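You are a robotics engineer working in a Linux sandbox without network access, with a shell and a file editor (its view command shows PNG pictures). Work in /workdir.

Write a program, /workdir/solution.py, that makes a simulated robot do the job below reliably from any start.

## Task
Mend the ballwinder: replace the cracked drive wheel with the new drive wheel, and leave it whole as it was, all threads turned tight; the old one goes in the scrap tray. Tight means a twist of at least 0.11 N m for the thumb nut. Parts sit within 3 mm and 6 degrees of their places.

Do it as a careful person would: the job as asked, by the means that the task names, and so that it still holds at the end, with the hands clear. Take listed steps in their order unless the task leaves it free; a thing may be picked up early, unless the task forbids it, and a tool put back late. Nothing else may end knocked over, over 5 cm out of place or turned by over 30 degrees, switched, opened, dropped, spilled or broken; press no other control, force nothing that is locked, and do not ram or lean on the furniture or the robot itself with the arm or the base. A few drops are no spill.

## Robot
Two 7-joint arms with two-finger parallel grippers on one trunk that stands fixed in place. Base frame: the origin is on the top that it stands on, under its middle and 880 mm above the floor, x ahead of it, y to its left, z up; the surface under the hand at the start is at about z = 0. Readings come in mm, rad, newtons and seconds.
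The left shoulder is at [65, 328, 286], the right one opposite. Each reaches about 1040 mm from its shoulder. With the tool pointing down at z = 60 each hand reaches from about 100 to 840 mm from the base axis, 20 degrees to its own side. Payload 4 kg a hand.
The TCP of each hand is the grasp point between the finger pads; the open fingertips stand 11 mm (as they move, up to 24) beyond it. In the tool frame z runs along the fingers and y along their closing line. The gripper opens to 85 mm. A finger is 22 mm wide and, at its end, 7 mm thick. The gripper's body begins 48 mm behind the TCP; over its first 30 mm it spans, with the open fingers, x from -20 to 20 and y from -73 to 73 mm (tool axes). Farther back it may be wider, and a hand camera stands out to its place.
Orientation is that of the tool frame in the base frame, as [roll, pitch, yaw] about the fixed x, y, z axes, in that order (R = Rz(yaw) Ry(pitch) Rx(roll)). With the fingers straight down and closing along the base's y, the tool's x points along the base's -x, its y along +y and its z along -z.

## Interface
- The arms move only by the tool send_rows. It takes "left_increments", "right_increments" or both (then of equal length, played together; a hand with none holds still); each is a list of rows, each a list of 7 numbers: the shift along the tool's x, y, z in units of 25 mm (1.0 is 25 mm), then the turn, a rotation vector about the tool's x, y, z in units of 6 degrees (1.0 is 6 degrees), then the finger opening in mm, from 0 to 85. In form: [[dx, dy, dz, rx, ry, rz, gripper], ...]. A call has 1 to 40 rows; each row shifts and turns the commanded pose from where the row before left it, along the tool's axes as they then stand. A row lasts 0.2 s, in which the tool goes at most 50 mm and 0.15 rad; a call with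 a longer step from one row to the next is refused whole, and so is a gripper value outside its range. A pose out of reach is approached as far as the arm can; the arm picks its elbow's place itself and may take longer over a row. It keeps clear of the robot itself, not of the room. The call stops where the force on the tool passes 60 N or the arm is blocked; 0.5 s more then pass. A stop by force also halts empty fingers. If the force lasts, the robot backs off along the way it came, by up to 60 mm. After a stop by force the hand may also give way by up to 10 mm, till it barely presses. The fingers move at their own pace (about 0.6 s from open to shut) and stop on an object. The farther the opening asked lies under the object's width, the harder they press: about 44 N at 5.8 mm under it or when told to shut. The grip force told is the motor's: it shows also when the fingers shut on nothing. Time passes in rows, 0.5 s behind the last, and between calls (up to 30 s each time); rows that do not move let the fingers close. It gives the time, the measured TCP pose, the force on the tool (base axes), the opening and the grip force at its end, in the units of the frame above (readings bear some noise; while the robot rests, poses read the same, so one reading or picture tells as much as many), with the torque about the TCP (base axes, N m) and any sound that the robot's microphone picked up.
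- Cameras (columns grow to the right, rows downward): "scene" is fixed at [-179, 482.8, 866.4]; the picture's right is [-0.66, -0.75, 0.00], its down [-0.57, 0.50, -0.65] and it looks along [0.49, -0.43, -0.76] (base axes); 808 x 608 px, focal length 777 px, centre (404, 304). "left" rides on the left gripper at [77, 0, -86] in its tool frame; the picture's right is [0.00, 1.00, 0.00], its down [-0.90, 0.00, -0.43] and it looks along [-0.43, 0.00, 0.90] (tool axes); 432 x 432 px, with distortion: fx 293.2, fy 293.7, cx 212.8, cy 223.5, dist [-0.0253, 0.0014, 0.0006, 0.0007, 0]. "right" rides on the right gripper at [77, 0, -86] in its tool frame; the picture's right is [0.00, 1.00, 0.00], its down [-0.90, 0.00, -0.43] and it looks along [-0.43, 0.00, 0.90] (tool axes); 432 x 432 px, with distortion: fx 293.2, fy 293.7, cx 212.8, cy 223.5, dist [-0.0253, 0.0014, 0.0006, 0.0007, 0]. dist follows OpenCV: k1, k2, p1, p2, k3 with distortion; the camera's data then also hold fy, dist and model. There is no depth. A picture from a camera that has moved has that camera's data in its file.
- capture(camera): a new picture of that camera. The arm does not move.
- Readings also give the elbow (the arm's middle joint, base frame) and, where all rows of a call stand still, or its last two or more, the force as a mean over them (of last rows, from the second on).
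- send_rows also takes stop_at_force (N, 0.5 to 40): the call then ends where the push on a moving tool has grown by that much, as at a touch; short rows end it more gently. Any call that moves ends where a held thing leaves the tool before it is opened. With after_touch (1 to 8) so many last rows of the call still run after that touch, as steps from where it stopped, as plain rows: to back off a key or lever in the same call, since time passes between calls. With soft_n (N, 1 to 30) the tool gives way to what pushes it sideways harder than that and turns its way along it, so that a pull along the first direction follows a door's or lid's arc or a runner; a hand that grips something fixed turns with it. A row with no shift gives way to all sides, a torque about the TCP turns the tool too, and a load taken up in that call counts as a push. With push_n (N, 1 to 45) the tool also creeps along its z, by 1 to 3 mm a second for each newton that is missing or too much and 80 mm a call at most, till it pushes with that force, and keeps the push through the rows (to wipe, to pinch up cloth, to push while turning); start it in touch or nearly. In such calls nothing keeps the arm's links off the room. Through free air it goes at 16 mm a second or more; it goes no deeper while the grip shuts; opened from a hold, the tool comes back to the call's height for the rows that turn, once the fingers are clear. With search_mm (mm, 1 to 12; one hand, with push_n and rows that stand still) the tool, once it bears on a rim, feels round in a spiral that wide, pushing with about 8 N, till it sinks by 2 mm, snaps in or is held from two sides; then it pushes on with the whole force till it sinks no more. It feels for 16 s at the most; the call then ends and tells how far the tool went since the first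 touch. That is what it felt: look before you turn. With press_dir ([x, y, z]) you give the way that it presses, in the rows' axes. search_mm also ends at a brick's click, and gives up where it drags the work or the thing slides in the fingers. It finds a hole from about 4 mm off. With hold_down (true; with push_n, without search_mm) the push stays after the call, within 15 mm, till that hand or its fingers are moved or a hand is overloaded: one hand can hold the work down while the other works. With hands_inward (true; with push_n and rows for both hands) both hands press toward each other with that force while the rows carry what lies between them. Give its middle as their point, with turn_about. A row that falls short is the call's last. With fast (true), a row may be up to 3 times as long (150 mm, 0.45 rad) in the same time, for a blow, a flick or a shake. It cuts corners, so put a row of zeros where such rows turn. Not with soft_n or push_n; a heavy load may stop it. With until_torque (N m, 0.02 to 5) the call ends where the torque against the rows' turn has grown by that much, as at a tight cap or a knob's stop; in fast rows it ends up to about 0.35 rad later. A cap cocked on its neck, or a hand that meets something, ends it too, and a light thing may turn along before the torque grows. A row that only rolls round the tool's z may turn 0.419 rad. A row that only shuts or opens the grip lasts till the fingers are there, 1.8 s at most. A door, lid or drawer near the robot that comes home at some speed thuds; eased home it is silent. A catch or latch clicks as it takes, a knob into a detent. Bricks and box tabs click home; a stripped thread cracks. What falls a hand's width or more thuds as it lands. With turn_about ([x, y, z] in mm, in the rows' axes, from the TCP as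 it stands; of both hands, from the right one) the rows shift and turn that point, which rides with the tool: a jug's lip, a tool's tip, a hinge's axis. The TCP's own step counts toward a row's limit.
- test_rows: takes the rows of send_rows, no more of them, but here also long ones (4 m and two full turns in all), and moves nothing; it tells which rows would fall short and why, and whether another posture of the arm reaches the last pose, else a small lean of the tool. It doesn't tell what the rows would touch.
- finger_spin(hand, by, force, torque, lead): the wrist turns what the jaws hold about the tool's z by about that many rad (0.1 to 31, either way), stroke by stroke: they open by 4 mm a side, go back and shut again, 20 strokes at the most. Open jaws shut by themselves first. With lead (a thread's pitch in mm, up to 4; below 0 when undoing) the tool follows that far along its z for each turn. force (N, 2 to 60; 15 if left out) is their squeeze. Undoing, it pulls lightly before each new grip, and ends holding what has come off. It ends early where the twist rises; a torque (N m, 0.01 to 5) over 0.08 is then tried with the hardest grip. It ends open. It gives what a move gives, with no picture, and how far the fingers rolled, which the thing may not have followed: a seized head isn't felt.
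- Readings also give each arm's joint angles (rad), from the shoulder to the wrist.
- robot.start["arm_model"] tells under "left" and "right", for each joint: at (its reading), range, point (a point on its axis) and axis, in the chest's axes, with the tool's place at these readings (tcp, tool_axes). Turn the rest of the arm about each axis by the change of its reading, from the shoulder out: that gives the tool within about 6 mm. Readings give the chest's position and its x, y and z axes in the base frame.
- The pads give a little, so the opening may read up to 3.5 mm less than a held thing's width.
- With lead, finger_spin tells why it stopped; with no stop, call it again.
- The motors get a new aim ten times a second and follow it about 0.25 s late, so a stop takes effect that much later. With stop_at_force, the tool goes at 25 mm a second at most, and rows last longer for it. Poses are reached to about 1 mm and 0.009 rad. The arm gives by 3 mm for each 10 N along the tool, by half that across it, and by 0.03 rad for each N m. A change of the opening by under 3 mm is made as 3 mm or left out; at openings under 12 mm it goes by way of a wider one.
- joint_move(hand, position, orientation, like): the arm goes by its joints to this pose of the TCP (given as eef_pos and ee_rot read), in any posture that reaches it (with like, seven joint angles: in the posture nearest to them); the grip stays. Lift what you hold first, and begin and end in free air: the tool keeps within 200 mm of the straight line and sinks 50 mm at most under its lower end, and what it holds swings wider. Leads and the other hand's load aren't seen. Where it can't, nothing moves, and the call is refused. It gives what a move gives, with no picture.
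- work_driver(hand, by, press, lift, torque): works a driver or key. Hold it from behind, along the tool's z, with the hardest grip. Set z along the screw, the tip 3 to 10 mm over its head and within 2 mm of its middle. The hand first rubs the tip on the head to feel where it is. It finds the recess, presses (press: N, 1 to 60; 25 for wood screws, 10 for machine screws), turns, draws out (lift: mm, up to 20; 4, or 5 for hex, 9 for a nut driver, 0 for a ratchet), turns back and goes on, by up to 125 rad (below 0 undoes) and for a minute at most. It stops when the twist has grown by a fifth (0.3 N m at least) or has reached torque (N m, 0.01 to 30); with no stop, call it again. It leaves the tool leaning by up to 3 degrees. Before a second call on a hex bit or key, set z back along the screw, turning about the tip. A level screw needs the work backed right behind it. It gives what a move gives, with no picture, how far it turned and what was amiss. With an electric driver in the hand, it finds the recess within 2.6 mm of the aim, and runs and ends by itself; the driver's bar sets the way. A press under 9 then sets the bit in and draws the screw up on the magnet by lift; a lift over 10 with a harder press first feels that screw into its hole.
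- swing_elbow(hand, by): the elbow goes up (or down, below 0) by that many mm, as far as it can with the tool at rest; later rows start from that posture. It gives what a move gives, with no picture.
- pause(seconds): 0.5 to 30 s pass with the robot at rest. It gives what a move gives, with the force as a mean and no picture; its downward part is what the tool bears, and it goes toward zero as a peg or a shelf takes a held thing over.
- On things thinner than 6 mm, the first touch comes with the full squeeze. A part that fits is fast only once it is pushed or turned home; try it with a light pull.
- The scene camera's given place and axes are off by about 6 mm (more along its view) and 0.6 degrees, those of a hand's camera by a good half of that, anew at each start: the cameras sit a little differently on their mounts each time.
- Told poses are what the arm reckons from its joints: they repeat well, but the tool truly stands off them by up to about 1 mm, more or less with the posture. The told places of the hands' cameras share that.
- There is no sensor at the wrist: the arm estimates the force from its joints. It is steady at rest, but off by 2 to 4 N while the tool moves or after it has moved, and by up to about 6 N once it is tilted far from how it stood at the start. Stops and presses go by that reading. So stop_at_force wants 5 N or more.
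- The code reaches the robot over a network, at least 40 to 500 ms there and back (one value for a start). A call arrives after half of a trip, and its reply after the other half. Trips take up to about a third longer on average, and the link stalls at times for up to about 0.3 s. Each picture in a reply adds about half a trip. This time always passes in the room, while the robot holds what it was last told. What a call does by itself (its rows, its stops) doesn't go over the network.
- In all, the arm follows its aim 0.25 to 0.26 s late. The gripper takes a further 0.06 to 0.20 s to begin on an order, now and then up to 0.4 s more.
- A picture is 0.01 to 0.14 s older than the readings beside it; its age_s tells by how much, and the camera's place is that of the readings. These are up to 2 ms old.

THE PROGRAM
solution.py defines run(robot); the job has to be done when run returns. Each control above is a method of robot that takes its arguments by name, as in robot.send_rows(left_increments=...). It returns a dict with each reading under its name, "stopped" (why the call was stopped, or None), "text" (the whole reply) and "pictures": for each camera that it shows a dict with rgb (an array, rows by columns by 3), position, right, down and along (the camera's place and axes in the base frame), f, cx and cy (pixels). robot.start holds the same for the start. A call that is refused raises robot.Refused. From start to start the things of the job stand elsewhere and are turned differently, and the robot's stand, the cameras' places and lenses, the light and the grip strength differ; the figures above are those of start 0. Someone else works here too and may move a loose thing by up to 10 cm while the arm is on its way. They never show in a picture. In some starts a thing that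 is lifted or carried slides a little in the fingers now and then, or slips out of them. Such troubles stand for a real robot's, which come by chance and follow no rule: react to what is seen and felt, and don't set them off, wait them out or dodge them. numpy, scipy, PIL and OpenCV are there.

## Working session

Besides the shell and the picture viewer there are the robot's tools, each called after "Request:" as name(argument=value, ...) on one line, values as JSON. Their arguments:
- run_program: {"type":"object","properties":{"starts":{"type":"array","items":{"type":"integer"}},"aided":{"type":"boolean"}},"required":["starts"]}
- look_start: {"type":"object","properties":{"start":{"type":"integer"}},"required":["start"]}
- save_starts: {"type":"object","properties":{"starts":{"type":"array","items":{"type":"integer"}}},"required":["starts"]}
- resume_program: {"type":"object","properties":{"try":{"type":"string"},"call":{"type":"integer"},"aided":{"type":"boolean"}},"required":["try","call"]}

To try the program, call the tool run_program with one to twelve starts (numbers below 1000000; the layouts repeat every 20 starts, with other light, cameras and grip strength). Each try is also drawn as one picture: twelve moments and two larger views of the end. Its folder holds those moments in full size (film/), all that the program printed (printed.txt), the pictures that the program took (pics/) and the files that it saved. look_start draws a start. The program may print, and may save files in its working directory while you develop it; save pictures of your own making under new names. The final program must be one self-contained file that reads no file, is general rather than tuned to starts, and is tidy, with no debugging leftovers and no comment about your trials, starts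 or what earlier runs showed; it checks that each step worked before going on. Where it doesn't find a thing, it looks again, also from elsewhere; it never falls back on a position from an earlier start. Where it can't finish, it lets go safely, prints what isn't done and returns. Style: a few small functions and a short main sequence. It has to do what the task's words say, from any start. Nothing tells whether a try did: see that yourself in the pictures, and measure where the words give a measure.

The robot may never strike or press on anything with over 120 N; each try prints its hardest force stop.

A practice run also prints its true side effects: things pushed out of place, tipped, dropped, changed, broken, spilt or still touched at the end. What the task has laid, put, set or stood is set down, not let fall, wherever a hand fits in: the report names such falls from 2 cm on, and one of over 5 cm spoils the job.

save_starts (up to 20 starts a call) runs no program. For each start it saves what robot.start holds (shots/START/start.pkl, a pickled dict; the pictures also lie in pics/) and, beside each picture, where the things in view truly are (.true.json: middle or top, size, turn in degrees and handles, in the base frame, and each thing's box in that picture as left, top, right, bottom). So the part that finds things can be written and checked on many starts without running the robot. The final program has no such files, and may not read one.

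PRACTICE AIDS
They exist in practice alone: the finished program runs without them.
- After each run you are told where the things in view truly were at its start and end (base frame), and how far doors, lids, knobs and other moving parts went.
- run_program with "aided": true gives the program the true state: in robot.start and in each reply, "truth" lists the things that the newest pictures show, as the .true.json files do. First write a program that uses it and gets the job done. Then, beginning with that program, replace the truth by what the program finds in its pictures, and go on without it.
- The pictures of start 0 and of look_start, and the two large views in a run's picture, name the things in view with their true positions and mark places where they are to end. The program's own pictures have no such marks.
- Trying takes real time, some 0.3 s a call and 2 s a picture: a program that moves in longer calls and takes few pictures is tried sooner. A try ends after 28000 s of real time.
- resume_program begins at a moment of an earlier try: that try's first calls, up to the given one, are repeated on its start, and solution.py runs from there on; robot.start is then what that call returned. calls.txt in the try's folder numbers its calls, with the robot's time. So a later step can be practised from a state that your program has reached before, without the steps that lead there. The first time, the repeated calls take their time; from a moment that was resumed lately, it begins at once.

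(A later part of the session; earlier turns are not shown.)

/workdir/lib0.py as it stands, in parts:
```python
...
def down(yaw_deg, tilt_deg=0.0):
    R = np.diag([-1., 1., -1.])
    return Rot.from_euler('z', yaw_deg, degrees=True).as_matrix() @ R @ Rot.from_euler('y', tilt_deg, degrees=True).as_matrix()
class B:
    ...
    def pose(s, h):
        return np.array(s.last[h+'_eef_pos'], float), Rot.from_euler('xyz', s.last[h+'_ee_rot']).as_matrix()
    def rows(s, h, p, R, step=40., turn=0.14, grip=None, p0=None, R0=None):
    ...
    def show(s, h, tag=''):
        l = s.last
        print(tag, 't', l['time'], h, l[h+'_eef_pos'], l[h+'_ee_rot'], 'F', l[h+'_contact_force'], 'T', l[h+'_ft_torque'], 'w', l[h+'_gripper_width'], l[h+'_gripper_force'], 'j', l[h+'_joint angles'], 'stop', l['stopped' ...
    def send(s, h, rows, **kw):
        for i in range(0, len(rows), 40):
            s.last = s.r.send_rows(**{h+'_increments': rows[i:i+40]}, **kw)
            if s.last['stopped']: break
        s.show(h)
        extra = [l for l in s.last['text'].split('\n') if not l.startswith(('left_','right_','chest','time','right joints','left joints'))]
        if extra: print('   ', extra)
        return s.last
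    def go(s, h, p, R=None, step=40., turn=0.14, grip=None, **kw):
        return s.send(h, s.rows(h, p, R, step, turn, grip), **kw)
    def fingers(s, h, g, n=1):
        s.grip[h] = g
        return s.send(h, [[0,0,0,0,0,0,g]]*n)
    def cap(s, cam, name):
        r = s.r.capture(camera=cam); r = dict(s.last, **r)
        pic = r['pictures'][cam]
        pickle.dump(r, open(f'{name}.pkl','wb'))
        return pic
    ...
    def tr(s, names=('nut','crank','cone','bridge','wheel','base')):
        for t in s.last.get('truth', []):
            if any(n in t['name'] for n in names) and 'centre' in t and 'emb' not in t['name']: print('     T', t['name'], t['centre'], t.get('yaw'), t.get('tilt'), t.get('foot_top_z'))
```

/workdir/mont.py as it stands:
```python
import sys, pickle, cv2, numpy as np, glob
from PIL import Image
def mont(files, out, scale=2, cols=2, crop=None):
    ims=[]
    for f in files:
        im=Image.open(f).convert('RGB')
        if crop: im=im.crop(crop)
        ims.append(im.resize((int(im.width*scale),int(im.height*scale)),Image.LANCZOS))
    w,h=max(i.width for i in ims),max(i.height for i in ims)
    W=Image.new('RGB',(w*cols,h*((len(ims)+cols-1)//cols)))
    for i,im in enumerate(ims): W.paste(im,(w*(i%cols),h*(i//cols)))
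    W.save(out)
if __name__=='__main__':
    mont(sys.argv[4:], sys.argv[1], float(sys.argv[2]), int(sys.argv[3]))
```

```bash
cd /workdir; D=$(ls -d runs/* | tail -1); cat $D/printed.txt;  python3 mont.py my/m1.png 1.5 2 $(ls $D/pics/*_right.png | tail -4)
```

```text
 t 2.0 left [380.9, 449.4, 300.3] [3.14, 0.002, 3.142] F [-1.6, -1.2, -1.4] T [0.24, -0.27, 0.18] w 85.3 0.0 j [1.684, -0.693, 1.321, 1.805, 0.67, 1.545, 2.688] stop None
 t 5.4 right [254.3, 79.6, 259.5] [3.141, 0.003, 1.311] F [0.3, 1.0, 1.1] T [-0.27, -0.03, 0.09] w 42.5 0.0 j [1.307, 0.389, 0.264, 1.538, -0.103, 1.234, 0.283] stop None
 t 7.2 right [253.8, 80.7, 150.7] [-3.138, -0.005, 1.304] F [-1.1, 1.0, 0.1] T [-0.05, -0.18, 0.31] w 42.5 0.0 j [1.3, 0.511, 0.258, 1.731, -0.164, 0.915, 0.33] stop None
 t 8.5 right [253.8, 80.2, 123.2] [3.138, 0.0, 1.313] F [-0.8, 1.5, -0.4] T [-0.32, -0.27, 0.02] w 42.5 0.0 j [1.297, 0.555, 0.244, 1.765, -0.168, 0.841, 0.337] stop None
finger_spin t 28.5 right [253.8, 80.4, 124.0] [3.137, -0.005, -1.985] F [-0.9, 1.9, 1.2] T [-0.28, -0.04, -0.08] w 41.1 0.1 j [0.705, 0.656, -0.649, 1.731, 0.473, 0.922, 2.751] stop None
    ['fingers rolled: -3.002', 'strokes: 3']
     T drive wheel [307.0, 340.0, 25.0] -8.0 0 [12.0, 38.0]
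     T winder bridge [254.0, 118.0, 69.0] -90.0 0 [64.0, 74.0]
     T winder crank [246.0, 64.0, 99.0] -120.0 3 [72.0, 126.0]
     T winder cone [254.0, 157.0, 119.0] -90.0 0 [74.0, 164.0]
     T thumb nut [254.0, 80.0, 99.0] 82.0 0 [88.0, 111.0]
     T cracked drive wheel [254.0, 80.0, 51.0] -90.0 0 [38.0, 64.0]
     T ballwinder base [254.0, 115.0, 71.0] -90.0 0 [12.0, 131.0]
finger_spin t 91.6 right [254.2, 81.2, 125.3] [-3.126, 0.005, 1.685] F [0.9, 1.1, 0.9] T [-0.28, 0.08, 0.34] w 27.9 43.8 j [0.88, 0.593, -0.361, 1.724, 0.244, 0.881, 0.34] stop it has come off its thread and is still held
    ['heard: pop', 'fingers rolled: -6.807', 'strokes: 4', 'stopped: it has come off its thread and is still held']
     T drive wheel [307.0, 340.0, 25.0] -8.0 0 [12.0, 38.0]
     T winder bridge [254.0, 119.0, 69.0] -91.0 0 [64.0, 74.0]
     T winder crank [247.0, 63.0, 99.0] -113.0 5 [72.0, 127.0]
     T winder cone [254.0, 158.0, 121.0] -98.0 0 [76.0, 166.0]
     T thumb nut [254.0, 81.0, 100.0] 95.0 0 [89.0, 112.0]
     T cracked drive wheel [254.0, 81.0, 51.0] -90.0 0 [38.0, 64.0]
     T ballwinder base [254.0, 116.0, 71.0] -90.0 0 [12.0, 131.0]
```

View /workdir/my/m1.png

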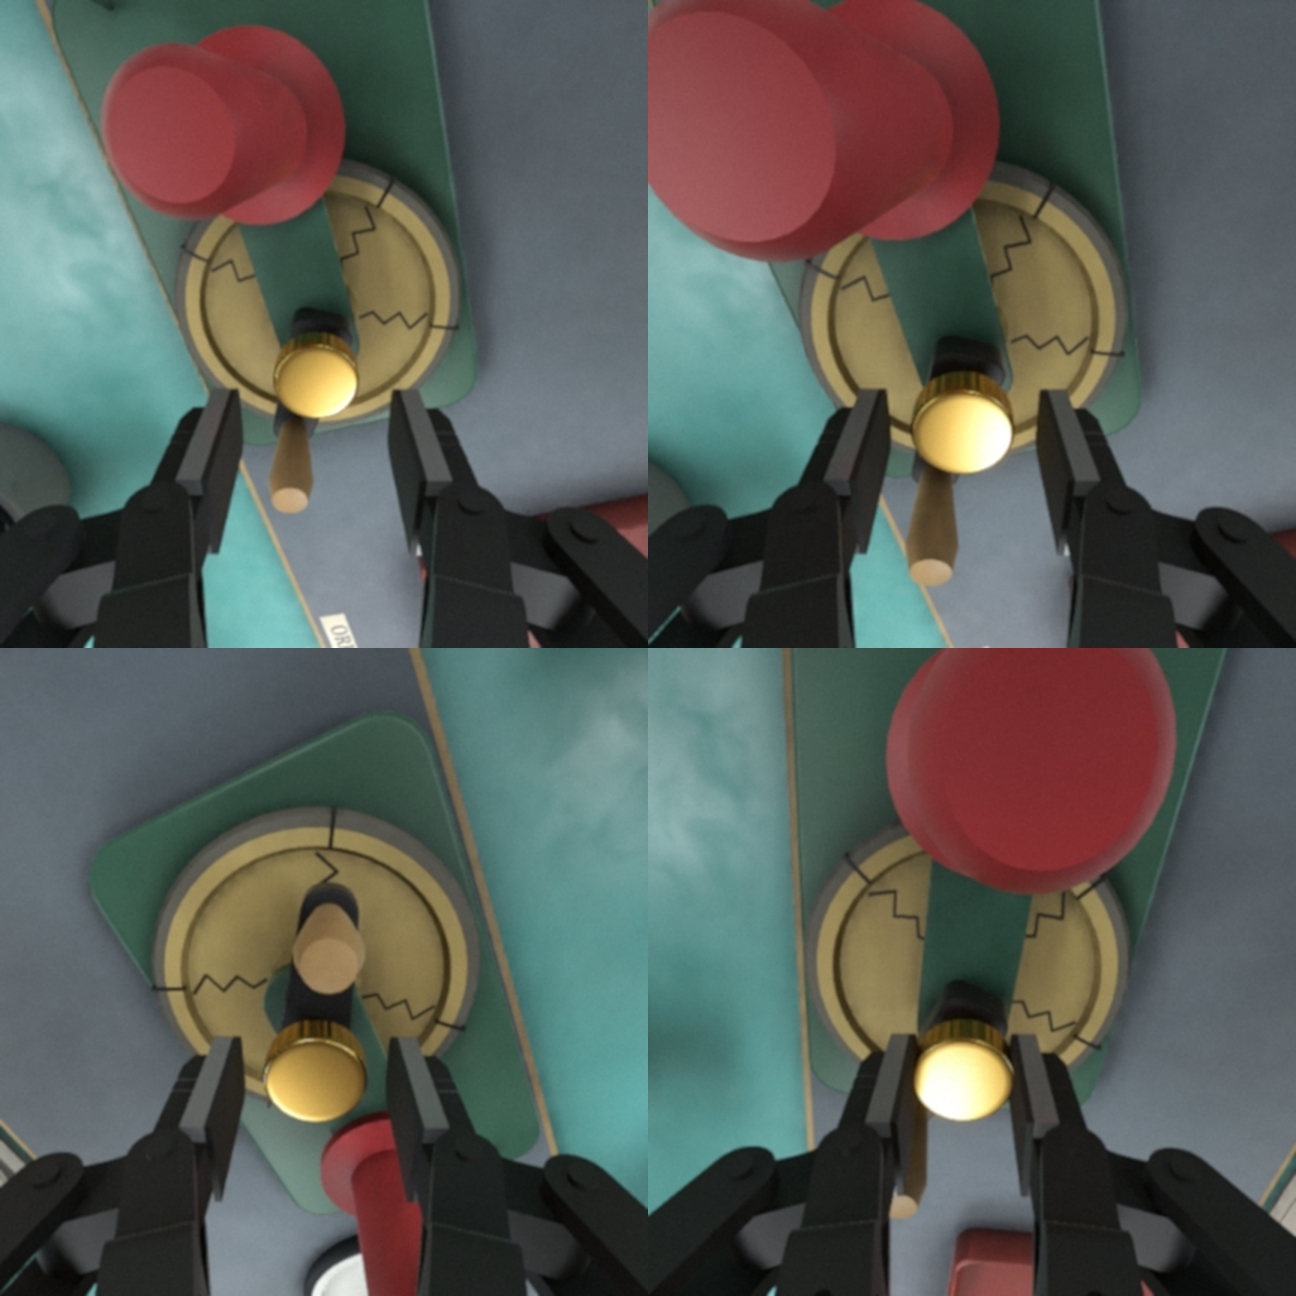

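```bash
cd /workdir; python3 - <<'E'
s=open('/workdir/lib0.py').read()
s=s.replace("""print(tag, 't', l['time'], h, l[h+'_eef_pos'], l[h+'_ee_rot'], 'F', l[h+'_contact_force'], 'T', l[h+'_ft_torque'], 'w', l[h+'_gripper_width'], l[h+'_gripper_force'], 'j', l[h+'_joint angles'], 'stop', l['stopped'])""",
"""R = s.pose(h)[1]; yaw = np.degrees(np.arctan2(-R[1,0], -R[0,0]))
        print(tag, 't', l['time'], h[0], l[h+'_eef_pos'], 'yaw %.1f'%yaw, np.degrees(R[:2,2]), 'F', l[h+'_contact_force'], 'T', l[h+'_ft_torque'], 'w', l[h+'_gripper_width'], l[h+'_gripper_force'], l['stopped'] or '')""")
s=s.replace("for t in s.last.get('truth', []):","for t in s.truths:")
s=s.replace("r = dict(s.last, **r)","r = dict(s.last, **r); s.truths = r.get('truth', [])")
s=s.replace("s.n = 0","s.n = 0; s.truths = robot.start.get('truth', [])")
s+='''
    def path(s, h, pts, **kw):
        p0, R0 = s.pose(h); rows = []
        for q in pts:
            p, R = q[0], q[1]
            o = q[2] if len(q) > 2 else {}
            if R is None: R = R0
            if p is None: p = p0
            rows += s.rows(h, p, R, p0=p0, R0=R0, **o)
            p0, R0 = np.array(p, float), R
        return s.send(h, rows, **kw)
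'''
open('/workdir/lib0.py','w').write(s)
E
cat > ex3.py <<'E'
def run(robot):
    b = B(robot)
    sp = np.array([254., 80., 0])
    H='right'
    Z=lambda z: np.array([0,0,z])
    b.go('left', [380,450,300], down(0), step=49)
    b.path(H, [(sp+Z(260), down(-150), dict(grip=40, step=49, turn=0.149)), (sp+Z(150), None, dict(step=40))])
    b.go(H, sp+Z(123), down(-150), step=15)
    for k in range(8):
        b.fingers(H, 22)
        b.send(H, [[0,0,-0.31/25/4,0,0,-90/6/4,22]]*4)
        if k==7: break
        b.send(H, [[0,0,0,0,0,0,36]]+[[0,0,0,0,0,90/6/4,36]]*4)
    b.cap(H,'a'); b.tr()
    b.go(H, sp+Z(150), None, step=6)
    b.cap(H,'b'); b.tr()
    pk = sp+[140,-130,0]
    b.path(H, [(sp+Z(190), None), (pk+Z(190), down(-90)), (pk+Z(60), None)])
    b.go(H, pk+Z(40), None, step=5, stop_at_force=6)
    b.fingers(H, 45)
    b.cap(H,'c'); b.tr()
    b.path(H, [(pk+Z(200), None), (sp+[0,0,200], down(-120)), (sp+Z(150), None)])
    b.cap(H,'d'); b.tr()
E
cat lib0.py ex3.py > solution.py
```

```text
(no output)
```

Request:
run_program(starts=[0], aided=true)

```text
start 0: the program ran to its end; ended at 56 s after 35 calls; force stops 1, the hardest at 60 N; side effects: mend base was pushed out of place; picture: runs/006_start0/film.png
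truly, at the start (base frame, mm): drive wheel middle [307.0, 340.0, 25.0], turned -8.0 degrees; winder bridge middle [254.0, 118.0, 69.0], turned -90.0 degrees; winder crank middle [246.0, 64.0, 99.0], turned -120.0 degrees; winder cone middle [254.0, 157.0, 119.0], turned -90.0 degrees; thumb nut middle [254.0, 80.0, 99.0], turned -90.0 degrees; cracked drive wheel middle [254.0, 80.0, 51.0], turned -90.0 degrees; scrap tray top [360.0, -205.0, 16.0], turned -90.0 degrees; paste dauber middle [500.0, 370.0, 30.0], turned 90.0 degrees; leaflet middle [580.0, -28.0, 133.0], turned -90.0 degrees; paste pot middle [510.0, 450.0, 15.0], turned -90.0 degrees; winder repair board middle [320.0, 115.0, 6.0], turned -90.0 degrees; ballwinder base middle [254.0, 115.0, 71.0], turned -90.0 degrees; scrap tray middle [360.0, -205.0, 25.0], turned -90.0 degrees; pattern weight middle [620.0, 520.0, 23.0], turned 90.0 degrees; card embosser crank middle [790.0, 338.0, 115.0], turned to 0.0 degrees (shut 0.0, open 360.0); pattern weight middle [620.0, 600.0, 23.0], turned 90.0 degrees
truly, at the end (base frame, mm): drive wheel middle [307.0, 340.0, 25.0], turned -8.0 degrees; winder cone middle [389.0, 26.0, 127.0], turned -84.0 degrees; cracked drive wheel middle [399.0, -58.0, 69.0], turned -84.0 degrees; scrap tray top [361.0, -203.0, 16.0], turned -90.0 degrees; winder repair board middle [320.0, 115.0, 6.0], turned -90.0 degrees; ballwinder base middle [395.0, -22.0, 85.0], turned -84.0 degrees; paste dauber middle [500.0, 370.0, 30.0], turned 90.0 degrees; paste pot middle [510.0, 450.0, 15.0], turned -90.0 degrees; scrap tray middle [361.0, -203.0, 25.0], turned -90.0 degrees; leaflet middle [580.0, -28.0, 133.0], turned -90.0 degrees; pattern weight middle [620.0, 520.0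, 23.0], turned 90.0 degrees; pattern weight middle [620.0, 600.0, 23.0], turned 90.0 degrees; pattern weight middle [620.0, 680.0, 23.0], turned 90.0 degrees
truly, parts that move: card embosser crank turns from 0 (shut) to 360 (open) degrees: 0 at the start, 0 to 0 on the way, 0 at the end
, 99.0]
     T winder crank [244.0, 65.0, 123.0] -121.0 9 [93.0, 152.0]
     T winder cone [254.0, 158.0, 129.0] -91.0 9 [79.0, 178.0]
     T thumb nut [253.0, 80.0, 122.0] -89.0 9 [109.0, 136.0]
     T cracked drive wheel [254.0, 72.0, 73.0] -91.0 9 [49.0, 97.0]
     T ballwinder base [254.0, 110.0, 88.0] -91.0 9 [10.0, 165.0]
 t 50.0 r [398.7, -45.5, 129.7] yaw -90.2 [1.7  1.02] F [-1.1, -1.0, -18.3] T [-0.03, -0.15, 0.08] w 27.2 31.2 stopped in row 11 (right hand): the force on the tool passed its limit at 60 N (the readings are from after the stop); the commanded pose is now the measured one
    ['stops so far: 1, the hardest at 60 N', 'stopped in row 11 (right hand): the force on the tool passed its limit at 60 N (the readings are from after the stop); the commanded pose is now the measured one']
 t 51.1 r [397.8, -45.9, 129.9] yaw -90.2 [1.58 0.68] F [-1.3, -2.8, -18.3] T [-0.08, 0.02, 0.04] w 27.2 25.8 stopped in row 2 (right hand): the force on the tool changed by as much as was asked; the commanded pose now lies on the row's line, as far along as the tool got
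    ['stops so far: 1, the hardest at 60 N', "stopped in row 2 (right hand): the force on the tool changed by as much as was asked; the commanded pose now lies on the row's line, as far along as the tool got"]
 t 53.2 r [397.9, -45.8, 130.7] yaw -90.2 [1.47 0.8 ] F [-1.3, 2.2, 1.6] T [-0.44, -0.19, -0.02] w 45.2 0.0 
    ['stops so far: 1, the hardest at 60 N']
     T drive wheel [307.0, 340.0, 25.0] -8.0 0 [12.0, 38.0]
     T winder bridge [395.0, -18.0, 82.0] -84.0 8 [69.0, 94.0]
     T winder crank [390.0, -67.0, 118.0] -119.0 8 [90.0, 147.0]
     T winder cone [389.0, 26.0, 127.0] -84.0 8 [78.0, 175.0]
     T thumb nut [398.0, -52.0, 118.0] -118.0 8 [104.0, 132.0]
     T cracked drive wheel [399.0, -58.0, 69.0] -84.0 8 [47.0, 91.0]
     T ballwinder base [395.0, -22.0, 85.0] -84.0 8 [11.0, 159.0]
 t 55.7 r [253.6, 81.4, 147.1] yaw -119.9 [ 0.38 -0.09] F [-0.3, 2.2, 0.9] T [-0.36, 0.03, -0.05] w 45.2 0.1 
    ['stops so far: 1, the hardest at 60 N']
     T drive wheel [307.0, 340.0, 25.0] -8.0 0 [12.0, 38.0]
     T winder bridge [395.0, -18.0, 82.0] -84.0 8 [69.0, 94.0]
     T winder crank [390.0, -67.0, 118.0] -119.0 8 [90.0, 147.0]
     T winder cone [389.0, 26.0, 127.0] -84.0 8 [78.0, 175.0]
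     T thumb nut [398.0, -52.0, 118.0] -118.0 8 [104.0, 132.0]
     T cracked drive wheel [399.0, -58.0, 69.0] -84.0 8 [47.0, 91.0]
     T ballwinder base [395.0, -22.0, 85.0] -84.0 8 [11.0, 159.0]
```

```bash
cd /workdir; D=$(ls -d runs/* | tail -1); head -40 $D/printed.txt;  python3 mont.py my/m1.png 1.5 2 $(ls $D/pics/*_right.png | tail -4)
```

```text
 t 1.2 l [379.3, 450.2, 300.6] yaw -0.0 [ 0.17 -0.09] F [-1.4, -0.9, -0.5] T [0.18, -0.25, 0.11] w 85.3 0.1 
 t 6.0 r [254.5, 79.5, 150.5] yaw -150.2 [-0.08 -0.09] F [-0.7, 0.2, 1.1] T [-0.16, -0.18, 0.06] w 40.5 0.1 
 t 7.0 r [253.6, 79.9, 122.3] yaw -150.1 [-0.08 -0.09] F [-0.9, 2.4, 2.1] T [-0.45, -0.28, 0.24] w 40.5 0.1 
 t 8.2 r [253.2, 80.2, 123.2] yaw -149.8 [-0.14  0.02] F [-2.0, 2.4, 3.3] T [-0.14, 0.08, 0.22] w 27.5 33.3 
 t 10.0 r [254.1, 79.8, 123.7] yaw -60.0 [ 0.26 -0.05] F [-2.9, 0.3, 2.5] T [-0.03, -0.3, 0.04] w 27.5 33.3 
 t 12.2 r [253.1, 80.4, 123.3] yaw -150.1 [-0.14  0.02] F [-0.7, 1.4, -0.5] T [-0.31, -0.11, 0.21] w 36.4 0.0 
 t 13.4 r [253.5, 80.2, 123.3] yaw -149.9 [-0.14  0.02] F [-1.4, 1.5, 0.2] T [-0.2, -0.24, 0.14] w 27.5 33.9 
 t 15.1 r [253.8, 80.0, 123.8] yaw -59.9 [0.33 0.06] F [-1.5, 1.1, 1.5] T [-0.24, -0.17, 0.23] w 27.5 33.4 
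 t 17.6 r [253.5, 80.0, 123.7] yaw -150.0 [0.05 0.14] F [-2.0, 0.4, 0.1] T [-0.02, -0.17, 0.16] w 36.4 0.1 
 t 18.8 r [253.3, 80.2, 123.6] yaw -149.9 [0.12 0.03] F [-1.3, 1.2, 0.2] T [-0.14, -0.18, 0.08] w 27.5 36.3 
 t 20.5 r [254.0, 80.3, 124.1] yaw -59.6 [0.24 0.01] F [-3.5, -0.4, -1.0] T [-0.08, -0.41, 0.12] w 27.5 36.9 
 t 22.7 r [253.5, 80.4, 123.6] yaw -150.0 [ 0.13 -0.23] F [-0.2, 0.2, 0.4] T [-0.09, 0.02, 0.22] w 36.4 0.1 
 t 23.9 r [253.5, 80.5, 123.6] yaw -150.0 [-0.14 -0.11] F [-0.6, 0.4, -0.8] T [-0.27, -0.17, 0.12] w 27.5 33.3 
 t 25.6 r [254.0, 80.2, 124.1] yaw -59.8 [0.28 0.16] F [-3.5, 0.9, 1.2] T [-0.27, -0.44, 0.15] w 27.5 33.2 
 t 27.6 r [253.0, 79.7, 124.6] yaw -150.0 [ 0.01 -0.02] F [-0.7, 0.4, 1.5] T [-0.07, -0.2, 0.18] w 36.4 0.0 
 t 28.8 r [253.2, 80.0, 124.8] yaw -149.9 [ 0.01 -0.02] F [-2.9, 4.1, 2.0] T [-0.35, -0.2, 0.24] w 27.5 36.6 
 t 30.6 r [253.8, 79.7, 125.1] yaw -59.9 [ 0.26 -0.05] F [-2.1, -2.5, 2.3] T [0.08, -0.14, 0.03] w 27.5 36.3 
 t 32.7 r [253.2, 79.8, 124.9] yaw -149.9 [-0.14  0.02] F [-0.4, 0.8, 1.4] T [-0.14, -0.07, 0.17] w 36.4 0.0 
 t 33.9 r [253.1, 80.1, 124.9] yaw -149.8 [-0.11 -0.04] F [-0.6, 0.5, 1.6] T [-0.06, -0.09, 0.17] w 27.5 36.9 
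 t 35.6 r [253.8, 79.8, 125.4] yaw -59.7 [0.24 0.01] F [-2.1, 0.2, 1.9] T [-0.33, -0.28, -0.04] w 27.5 36.4 
 t 37.6 r [253.0, 79.9, 124.8] yaw -150.1 [ 0.1  -0.18] F [-2.0, -1.6, 1.2] T [0.24, -0.26, 0.06] w 36.4 0.0 
 t 38.9 r [253.2, 80.2, 125.3] yaw -150.0 [-0.12 -0.03] F [-2.8, -0.6, -0.2] T [-0.05, -0.52, 0.05] w 27.5 32.1 
 t 40.5 r [254.0, 79.9, 125.7] yaw -59.8 [0.18 0.1 ] F [-1.0, -1.9, 1.6] T [-0.26, 0.0, 0.11] w 27.5 32.7 
 t 42.6 r [253.3, 80.1, 125.8] yaw -150.0 [-0.2   0.12] F [-0.7, 0.3, -0.7] T [-0.15, -0.12, 0.06] w 36.4 0.1 
 t 43.8 r [253.1, 80.3, 125.8] yaw -149.9 [0.08 0.09] F [-0.8, 1.0, -0.5] T [-0.16, -0.06, 0.1] w 27.5 33.0 
 t 45.5 r [254.0, 80.0, 126.2] yaw -60.1 [ 0.26 -0.05] F [-0.9, -0.5, 0.3] T [-0.11, -0.12, 0.12] w 27.5 32.8 
     T drive wheel [307.0, 340.0, 25.0] -8.0 0 [12.0, 38.0]
     T winder bridge [254.0, 118.0, 69.0] -90.0 0 [64.0, 74.0]
     T winder crank [246.0, 64.0, 99.0] -120.0 4 [72.0, 126.0]
     T winder cone [254.0, 157.0, 119.0] -90.0 0 [74.0, 164.0]
     T thumb nut [254.0, 80.0, 101.0] -89.0 0 [89.0, 112.0]
     T cracked drive wheel [254.0, 80.0, 51.0] -90.0 0 [38.0, 64.0]
     T ballwinder base [254.0, 115.0, 71.0] -90.0 0 [12.0, 131.0]
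 t 47.0 r [252.8, 79.9, 147.1] yaw -60.1 [-0.18 -0.44] F [-1.4, 2.3, -19.9] T [-0.55, 0.01, 0.08] w 27.9 33.9 
     T drive wheel [307.0, 340.0, 25.0] -8.0 0 [12.0, 38.0]
     T winder bridge [254.0, 112.0, 85.0] -91.0 9 [71.0, 99.0]
     T winder crank [244.0, 65.0, 123.0] -121.0 9 [93.0, 152.0]
     T winder cone [254.0, 158.0, 129.0] -91.0 9 [79.0, 178.0]
     T thumb nut [253.0, 80.0, 122.0] -89.0 9 [109.0, 136.0]
     T cracked drive wheel [254.0, 72.0, 73.0] -91.0 9 [49.0, 97.0]
```

View /workdir/my/m1.png

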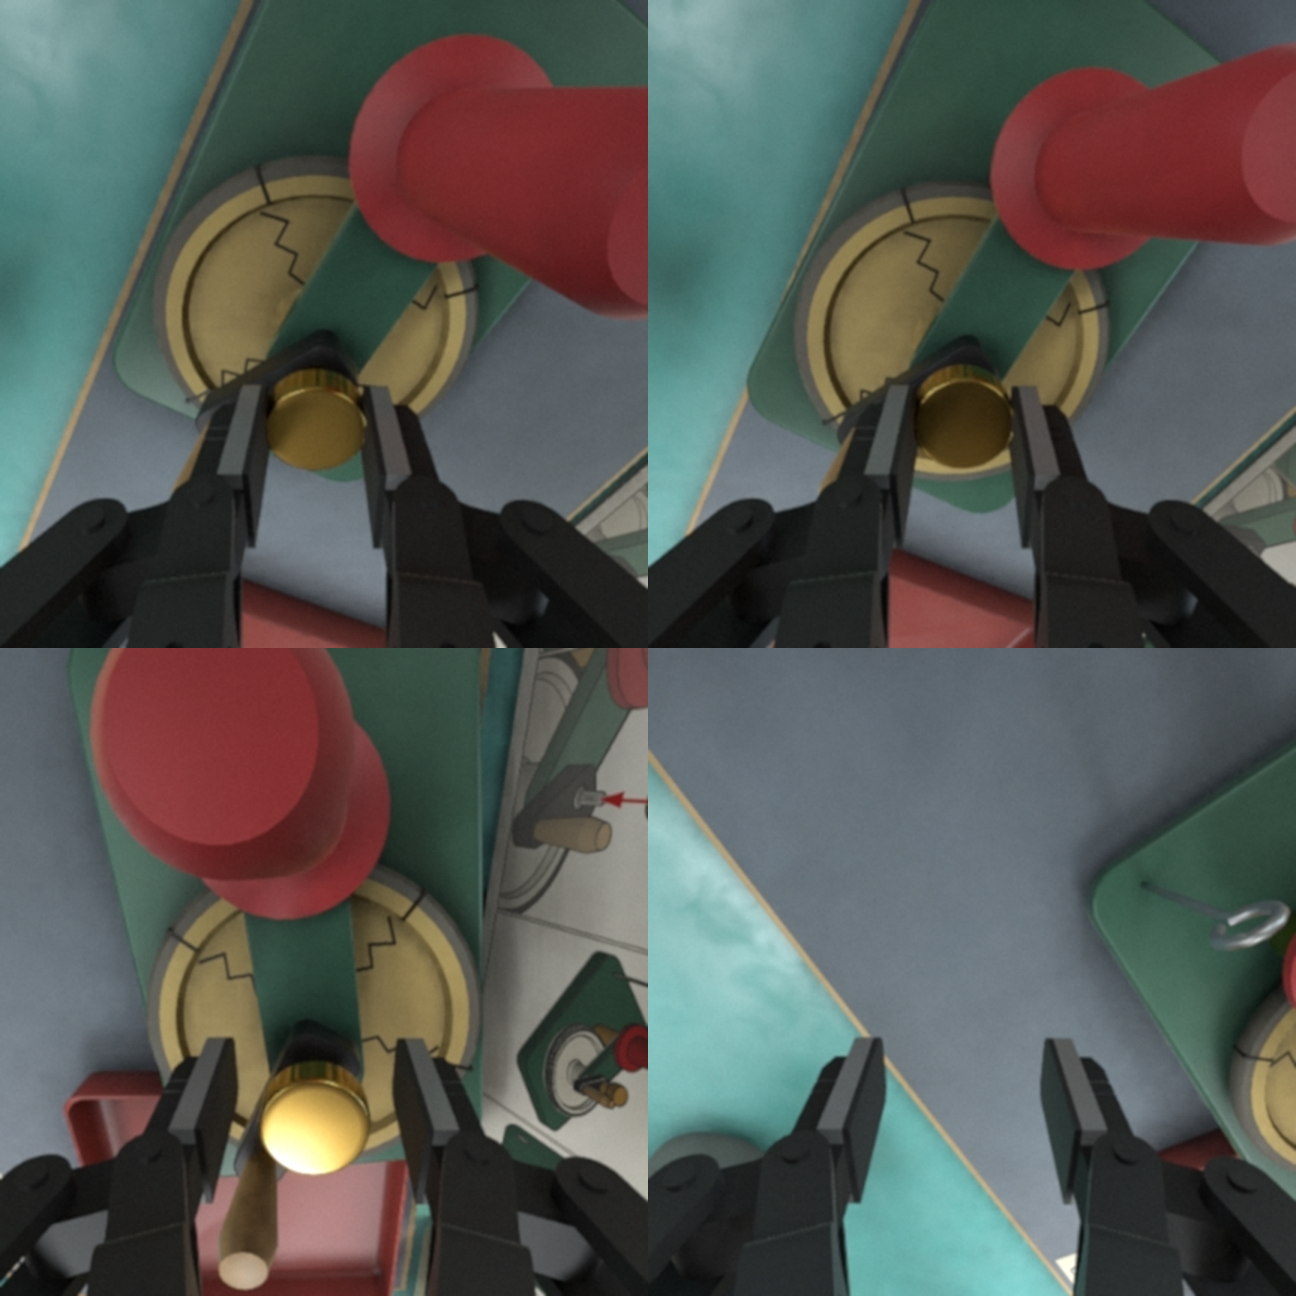

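```bash
cd /workdir; cat > ex3.py <<'E'
def run(robot):
    b = B(robot)
    sp = np.array([254., 80., 0])
    H='right'
    Z=lambda z: np.array([0,0,z])
    b.go('left', [380,450,300], down(0), step=49)
    b.path(H, [(sp+Z(260), down(-153), dict(grip=40, step=49, turn=0.149)), (sp+Z(150), None, dict(step=40))])
    b.go(H, sp+Z(123), down(-153), step=15)
    b.go(H, sp+Z(123), down(-153), step=15)
    shut=[[0,0,0,0,0,0,22]]; turn=[[0,0,-1.25*24/360/25,0,0,-4,22]]*4
    back=[[0,0,0,0,0,0,35]]+[[0,0,0,0,0,4,35]]*4
    free=False
    for k in range(8):
        n = 4 if k<2 else 3
        rows = (shut+turn+back)*n
        if k>0: rows = back+rows if len(rows)<36 else rows
        if k==0: b.send(H, rows); continue
        if k==1: b.send(H, rows[:-5])
        else: b.send(H, rows[:-5])
        z0=b.pose(H)[0][2]; f0=b.last[H+'_contact_force'][2]
        b.send(H, [[0,0,-2/25,0,0,0,22]]*2)
        b.cap(H,'a'); b.tr(('nut','crank'))
        if b.pose(H)[0][2]-z0>3 and f0-b.last[H+'_contact_force'][2]<5:
            free=True; break
        b.send(H, [[0,0,2/25,0,0,0,22]]*2)
    if not free: return
    b.go(H, sp+Z(160), None, step=6, stop_at_force=8)
    b.cap(H,'b'); b.tr()
    if b.last['stopped']: return
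    pk = sp+[140,-130,0]
    b.path(H, [(sp+Z(190), None), (pk+Z(190), down(-90)), (pk+Z(60), None)])
    b.go(H, pk+Z(40), None, step=5, stop_at_force=6)
    b.fingers(H, 45)
    b.cap(H,'c'); b.tr()
    b.path(H, [(pk+Z(200), None), (sp+[0,0,200], down(-120)), (sp+Z(130), None)])
    b.cap(H,'d'); b.tr()
E
cat lib0.py ex3.py > solution.py
```

```text
(no output)
```

Request:
run_program(starts=[0], aided=true)

```text
start 0: the program ran to its end; ended at 129 s after 40 calls; force stops 0; side effects: none; picture: runs/007_start0/film.png
truly, at the start (base frame, mm): drive wheel middle [307.0, 340.0, 25.0], turned -8.0 degrees; winder bridge middle [254.0, 118.0, 69.0], turned -90.0 degrees; winder crank middle [246.0, 64.0, 99.0], turned -120.0 degrees; winder cone middle [254.0, 157.0, 119.0], turned -90.0 degrees; thumb nut middle [254.0, 80.0, 99.0], turned -90.0 degrees; cracked drive wheel middle [254.0, 80.0, 51.0], turned -90.0 degrees; scrap tray top [360.0, -205.0, 16.0], turned -90.0 degrees; paste dauber middle [500.0, 370.0, 30.0], turned 90.0 degrees; leaflet middle [580.0, -28.0, 133.0], turned -90.0 degrees; paste pot middle [510.0, 450.0, 15.0], turned -90.0 degrees; winder repair board middle [320.0, 115.0, 6.0], turned -90.0 degrees; ballwinder base middle [254.0, 115.0, 71.0], turned -90.0 degrees; scrap tray middle [360.0, -205.0, 25.0], turned -90.0 degrees; pattern weight middle [620.0, 520.0, 23.0], turned 90.0 degrees; card embosser crank middle [790.0, 338.0, 115.0], turned to 0.0 degrees (shut 0.0, open 360.0); pattern weight middle [620.0, 600.0, 23.0], turned 90.0 degrees
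truly, at the end (base frame, mm): drive wheel middle [307.0, 340.0, 25.0], turned -8.0 degrees; winder bridge middle [254.0, 118.0, 69.0], turned -90.0 degrees; winder crank middle [246.0, 64.0, 99.0], turned -120.0 degrees; winder cone middle [254.0, 157.0, 119.0], turned -90.0 degrees; thumb nut middle [254.0, 80.0, 105.0], turned -153.0 degrees; cracked drive wheel middle [254.0, 80.0, 51.0], turned -90.0 degrees; scrap tray top [360.0, -205.0, 16.0], turned -90.0 degrees; ballwinder base middle [254.0, 115.0, 71.0], turned -90.0 degrees; winder repair board middle [320.0, 115.0, 6.0], turned -90.0 degrees; paste dauber middle [500.0, 370.0, 30.0], turned 90.0 degrees; paste pot middle [510.0, 450.0, 15.0], turned -90.0 degrees; scrap tray middle [360.0, -205.0, 25.0], turned -90.0 degrees; leaflet middle [580.0, -28.0, 133.0], turned -90.0 degrees; pattern weight middle [620.0, 520.0, 23.0], turned 90.0 degrees; pattern weight middle [620.0, 600.0, 23.0], turned 90.0 degrees; pattern weight middle [620.0, 680.0, 23.0], turned 90.0 degrees
truly, parts that move: card embosser crank turns from 0 (shut) to 360 (open) degrees: 0 at the start, 0 to 0 on the way, 0 at the end
.0, 0.8, -0.1] T [-0.17, -0.18, 0.04] w 27.9 26.2 
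     T winder crank [246.0, 64.0, 99.0] -120.0 4 [72.0, 127.0]
     T thumb nut [254.0, 80.0, 108.0] -77.0 0 [96.0, 119.0]
 t 106.6 r [253.9, 80.1, 133.0] yaw -56.9 [0.11 0.21] F [-0.2, -0.2, 2.5] T [0.04, -0.19, 0.03] w 27.9 27.1 
 t 118.3 r [254.1, 79.7, 134.1] yaw -56.4 [0.11 0.21] F [-2.0, 0.2, 0.5] T [0.02, -0.24, 0.21] w 27.9 27.1 
 t 119.3 r [254.0, 79.7, 137.4] yaw -56.7 [0.11 0.21] F [-1.4, 0.6, -0.5] T [-0.08, -0.26, 0.0] w 27.9 26.4 
     T winder crank [246.0, 64.0, 99.0] -120.0 4 [72.0, 127.0]
     T thumb nut [254.0, 80.0, 109.0] -150.0 0 [98.0, 121.0]
 t 120.9 r [254.0, 79.9, 159.8] yaw -56.7 [0.11 0.21] F [-0.9, -0.1, 0.7] T [0.04, -0.11, 0.07] w 40.5 0.1 
     T drive wheel [307.0, 340.0, 25.0] -8.0 0 [12.0, 38.0]
     T winder bridge [254.0, 118.0, 69.0] -90.0 0 [64.0, 74.0]
     T winder crank [246.0, 64.0, 99.0] -120.0 4 [72.0, 127.0]
     T winder cone [254.0, 157.0, 119.0] -90.0 0 [74.0, 164.0]
     T thumb nut [254.0, 80.0, 105.0] -153.0 0 [93.0, 116.0]
     T cracked drive wheel [254.0, 80.0, 51.0] -90.0 0 [38.0, 64.0]
     T ballwinder base [254.0, 115.0, 71.0] -90.0 0 [12.0, 131.0]
 t 123.7 r [394.2, -50.2, 59.3] yaw -90.2 [-0.38 -0.11] F [-2.4, -0.8, 0.6] T [-0.04, -0.4, 0.22] w 40.5 0.1 
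 t 125.1 r [393.4, -49.8, 40.1] yaw -90.1 [-0.38 -0.11] F [0.6, 2.1, 1.4] T [-0.32, 0.03, 0.15] w 40.5 0.0 
 t 126.1 r [393.6, -49.7, 41.1] yaw -90.1 [-0.26 -0.11] F [1.6, 2.8, 0.3] T [-0.42, 0.13, 0.04] w 45.6 0.0 
     T drive wheel [307.0, 340.0, 25.0] -8.0 0 [12.0, 38.0]
     T winder bridge [254.0, 118.0, 69.0] -90.0 0 [64.0, 74.0]
     T winder crank [246.0, 64.0, 99.0] -120.0 4 [72.0, 127.0]
     T winder cone [254.0, 157.0, 119.0] -90.0 0 [74.0, 164.0]
     T thumb nut [254.0, 80.0, 105.0] -153.0 0 [93.0, 116.0]
     T cracked drive wheel [254.0, 80.0, 51.0] -90.0 0 [38.0, 64.0]
     T ballwinder base [254.0, 115.0, 71.0] -90.0 0 [12.0, 131.0]
 t 129.1 r [253.8, 80.7, 129.3] yaw -119.9 [ 0.08 -0.05] F [-0.3, 0.0, 1.4] T [-0.05, -0.05, 0.1] w 45.6 0.1 
     T drive wheel [307.0, 340.0, 25.0] -8.0 0 [12.0, 38.0]
     T winder bridge [254.0, 118.0, 69.0] -90.0 0 [64.0, 74.0]
     T winder crank [246.0, 64.0, 99.0] -120.0 4 [72.0, 127.0]
     T winder cone [254.0, 157.0, 119.0] -90.0 0 [74.0, 164.0]
     T thumb nut [254.0, 80.0, 105.0] -153.0 0 [93.0, 116.0]
     T cracked drive wheel [254.0, 80.0, 51.0] -90.0 0 [38.0, 64.0]
     T ballwinder base [254.0, 115.0, 71.0] -90.0 0 [12.0, 131.0]
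```

```bash
cd /workdir; D=$(ls -d runs/* | tail -1); head -30 $D/printed.txt; tail -3 $D/calls.txt; python3 mont.py my/m1.png 1.5 2 $(ls $D/pics/*_right.png | tail -4)
```

```text
 t 1.2 l [379.3, 450.2, 300.6] yaw -0.0 [ 0.17 -0.09] F [-1.4, -0.9, -0.5] T [0.18, -0.25, 0.11] w 85.3 0.1 
 t 6.0 r [254.4, 79.3, 150.4] yaw -153.2 [ 0.04 -0.08] F [-0.7, 0.2, 1.2] T [-0.13, -0.2, 0.09] w 40.5 0.1 
 t 7.0 r [253.8, 80.4, 122.4] yaw -153.1 [ 0.04 -0.08] F [-1.2, 2.1, 1.9] T [-0.4, -0.34, 0.25] w 40.5 0.1 
 t 7.8 r [253.7, 80.6, 123.0] yaw -153.1 [ 0.14 -0.03] F [-0.6, 1.9, 1.6] T [-0.21, -0.14, 0.13] w 40.5 0.0 
 t 22.9 r [253.3, 80.5, 125.5] yaw -153.0 [-0.04  0.08] F [0.0, 0.3, -0.9] T [-0.2, -0.09, -0.03] w 35.7 0.1 
 t 36.0 r [253.9, 80.4, 126.8] yaw -56.5 [0.11 0.21] F [-1.4, -0.5, -0.2] T [0.04, -0.36, 0.23] w 27.9 27.3 
 t 37.1 r [253.9, 80.4, 126.8] yaw -56.8 [-0.11  0.13] F [-0.1, 1.9, -11.3] T [-0.01, -0.25, 0.21] w 27.9 27.4 
     T winder crank [246.0, 64.0, 99.0] -120.0 4 [72.0, 126.0]
     T thumb nut [254.0, 80.0, 101.0] -53.0 0 [89.0, 112.0]
 t 38.2 r [253.9, 80.5, 126.8] yaw -56.8 [-0.11  0.13] F [-0.7, -1.3, -0.3] T [-0.11, -0.19, 0.19] w 27.9 27.8 
 t 49.5 r [253.5, 80.4, 128.1] yaw -56.5 [-0.05  0.45] F [-2.1, 2.4, -0.1] T [-0.29, -0.06, 0.25] w 27.9 26.8 
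 t 50.5 r [253.6, 80.4, 128.1] yaw -56.6 [-0.21  0.48] F [-2.2, 4.6, -6.8] T [-0.2, -0.1, 0.29] w 27.9 26.6 
     T winder crank [246.0, 64.0, 99.0] -120.0 4 [72.0, 126.0]
     T thumb nut [254.0, 80.0, 102.0] -126.0 0 [90.0, 113.0]
 t 51.6 r [253.6, 80.4, 128.1] yaw -56.6 [-0.21  0.48] F [-2.9, 3.0, 0.0] T [-0.27, -0.08, 0.27] w 27.9 26.2 
 t 63.1 r [253.8, 80.7, 128.9] yaw -56.8 [0.08 0.05] F [-3.1, 3.0, 1.5] T [-0.18, -0.37, 0.15] w 27.9 33.1 
 t 64.1 r [253.8, 80.6, 128.9] yaw -56.6 [0.01 0.15] F [-2.3, 5.8, -6.6] T [-0.11, -0.41, 0.1] w 27.9 33.0 
     T winder crank [246.0, 64.0, 99.0] -120.0 4 [72.0, 126.0]
     T thumb nut [254.0, 80.0, 103.0] 160.0 0 [91.0, 114.0]
 t 65.3 r [253.8, 80.6, 128.9] yaw -56.6 [-0.08  0.08] F [-2.9, 3.5, 1.5] T [-0.17, -0.29, 0.1] w 27.9 32.6 
 t 76.7 r [253.9, 80.2, 130.5] yaw -56.9 [0.08 0.05] F [-1.6, 0.1, 2.8] T [0.04, -0.01, 0.1] w 27.9 32.9 
 t 77.7 r [253.8, 80.2, 130.6] yaw -57.0 [0.08 0.05] F [-0.1, 1.5, -5.7] T [0.09, -0.03, 0.13] w 27.9 33.6 
     T winder crank [246.0, 64.0, 99.0] -120.0 4 [72.0, 126.0]
     T thumb nut [254.0, 80.0, 103.0] 82.0 0 [92.0, 115.0]
 t 78.9 r [253.8, 80.2, 130.5] yaw -57.0 [0.08 0.05] F [-0.9, -1.0, 2.5] T [0.01, -0.04, 0.13] w 27.9 33.3 
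 t 90.1 r [253.5, 80.3, 131.2] yaw -56.6 [0.04 0.1 ] F [-2.9, 2.6, 0.6] T [-0.42, -0.26, -0.02] w 27.9 32.6 
 t 91.1 r [253.5, 80.3, 131.2] yaw -56.7 [-0.02  0.19] F [-2.1, 5.3, -8.1] T [-0.29, -0.26, -0.02] w 27.9 32.4 
     T winder crank [246.0, 64.0, 99.0] -120.0 4 [72.0, 126.0]
     T thumb nut [254.0, 80.0, 104.0] -4.0 0 [93.0, 116.0]
 t 92.3 r [253.5, 80.3, 131.2] yaw -56.7 [-0.02  0.19] F [-2.9, 3.0, 0.5] T [-0.36, -0.21, -0.04] w 27.9 32.3 
38 126.2 s capture
39 129.1 s send_rows
40 129.1 s capture
```

View /workdir/my/m1.png

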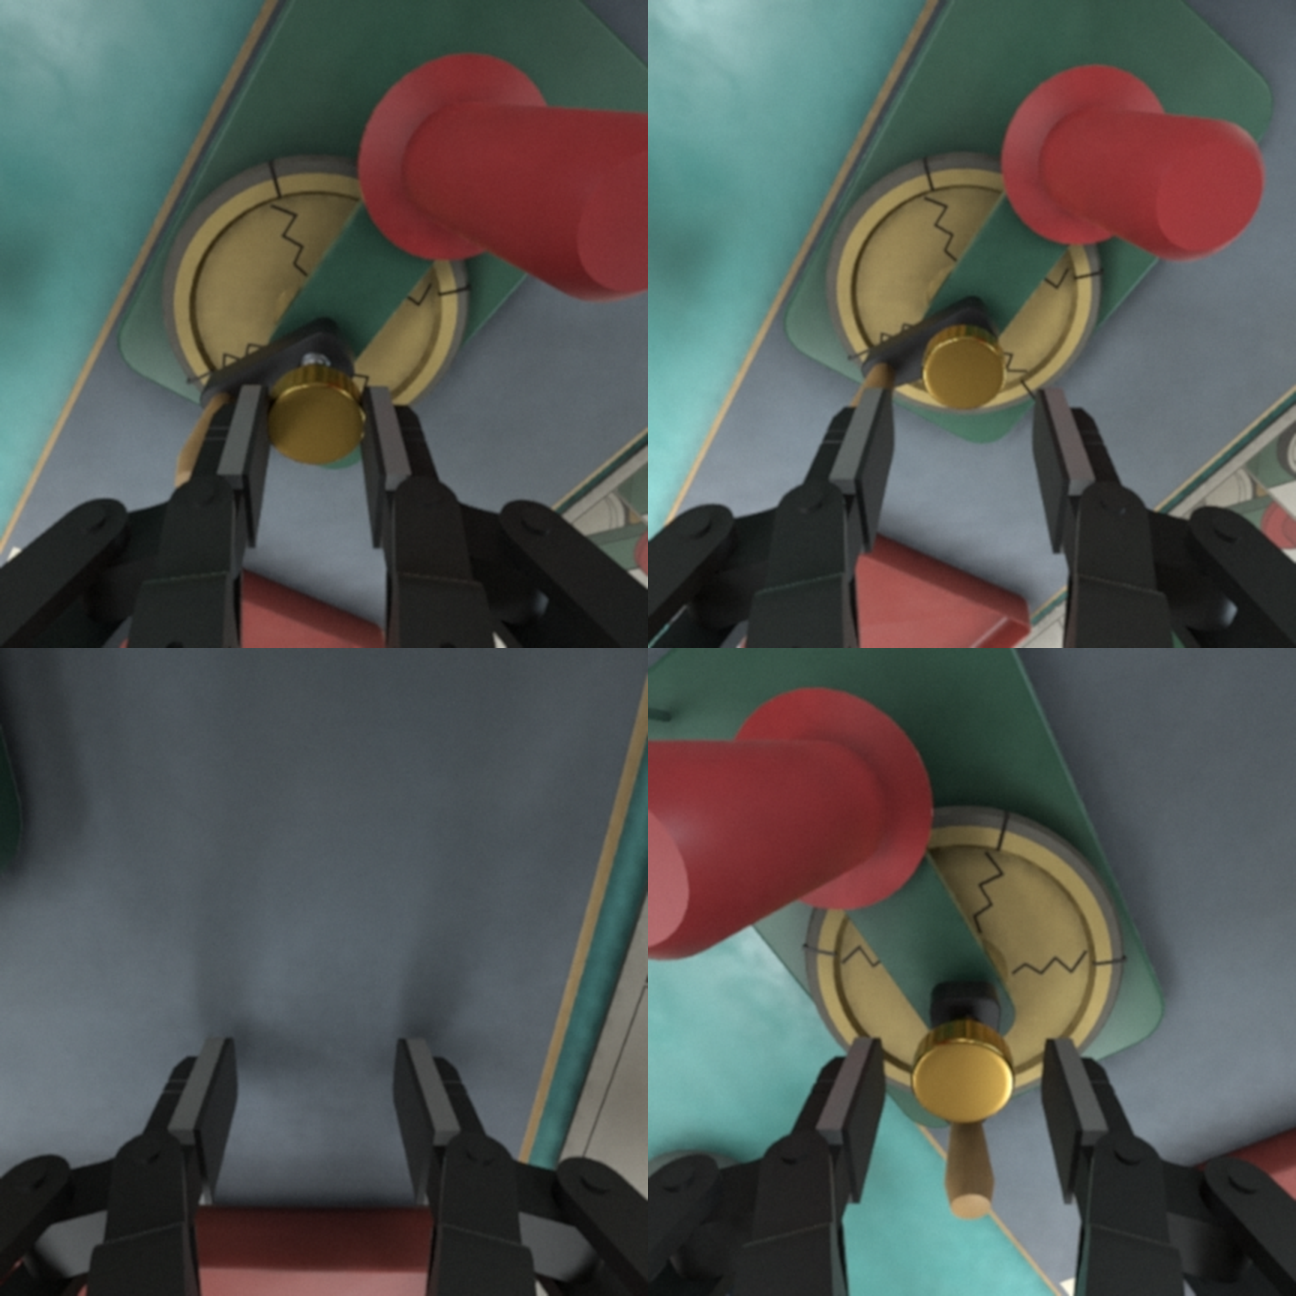

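```bash
cd /workdir; sed -n 24,34p runs/007_start0/calls.txt; cat > ex4.py <<'E'
def run(robot):
    b = B(robot)
    sp = np.array([254., 80., 0])
    H='right'
    Z=lambda z: np.array([0,0,z])
    b.grip[H]=22
    def park(pk, yaw, z, top=200, op=45):
        p=b.pose(H)[0]
        b.path(H, [(np.r_[p[:2],top], None), (pk+Z(top), down(yaw)), (pk+Z(z+10), None)])
        b.go(H, pk+Z(z-6), None, step=5, stop_at_force=6)
        b.fingers(H, op)
        b.go(H, pk+Z(z+50), None)
        b.cap(H,'park%d'%b.n); b.n+=1; b.tr()
        b.go(H, pk+Z(top), None)
    b.go(H, sp+Z(160), None, step=6, stop_at_force=8)
    b.cap(H,'b'); b.tr(('nut',))
    park(sp+[140,-130,0], -90, 48)
    # crank
    d=np.array([np.cos(np.radians(-120)),np.sin(np.radians(-120)),0])
    g=sp+12*d
    b.path(H, [(g+Z(200), down(-120)), (g+Z(130), None)])
    b.cap(H,'d')
    b.go(H, g+Z(101), down(-120), step=15, grip=36)
    b.cap(H,'d2')
    b.fingers(H, 10)
    b.cap(H,'d3'); b.tr(('crank',))
    b.go(H, g+Z(135), None, step=6, stop_at_force=10)
    b.cap(H,'d4'); b.tr(('crank','bridge'))
    if b.last['stopped']: return
    park(sp+[140,-50,0], -120, 39, top=215)
    # cone
    c=sp+[0,77,0]
    b.path(H, [(c+Z(240), down(-120), dict(grip=50))])
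    b.cap(H,'e')
    b.go(H, c+Z(140), None, step=30)
    b.fingers(H, 22)
    b.cap(H,'e2'); b.tr(('cone',))
    b.go(H, c+Z(150), None, step=2)
    b.cap(H,'e3'); b.tr(('cone','bridge','base'))
    if b.last[H+'_contact_force'][2]<-8: return
    b.go(H, c+Z(185), None, step=6, stop_at_force=10)
    b.cap(H,'e4'); b.tr(('cone','bridge','base'))
    park(sp+[140,120,0], -120, 78, top=220, op=55)
    m=sp+[0,38.5,0]
    b.path(H, [(m+Z(220), down(-90), dict(grip=50)), (m+Z(150), None)])
    b.cap(H,'f')
E
cat lib0.py ex4.py > solution.py
```

```text
24 91.2 s capture
25 92.3 s send_rows
26 104.5 s send_rows
27 105.5 s send_rows
28 105.6 s capture
29 106.6 s send_rows
30 118.3 s send_rows
31 119.3 s send_rows
32 119.4 s capture
33 120.9 s send_rows
34 121.0 s capture
```

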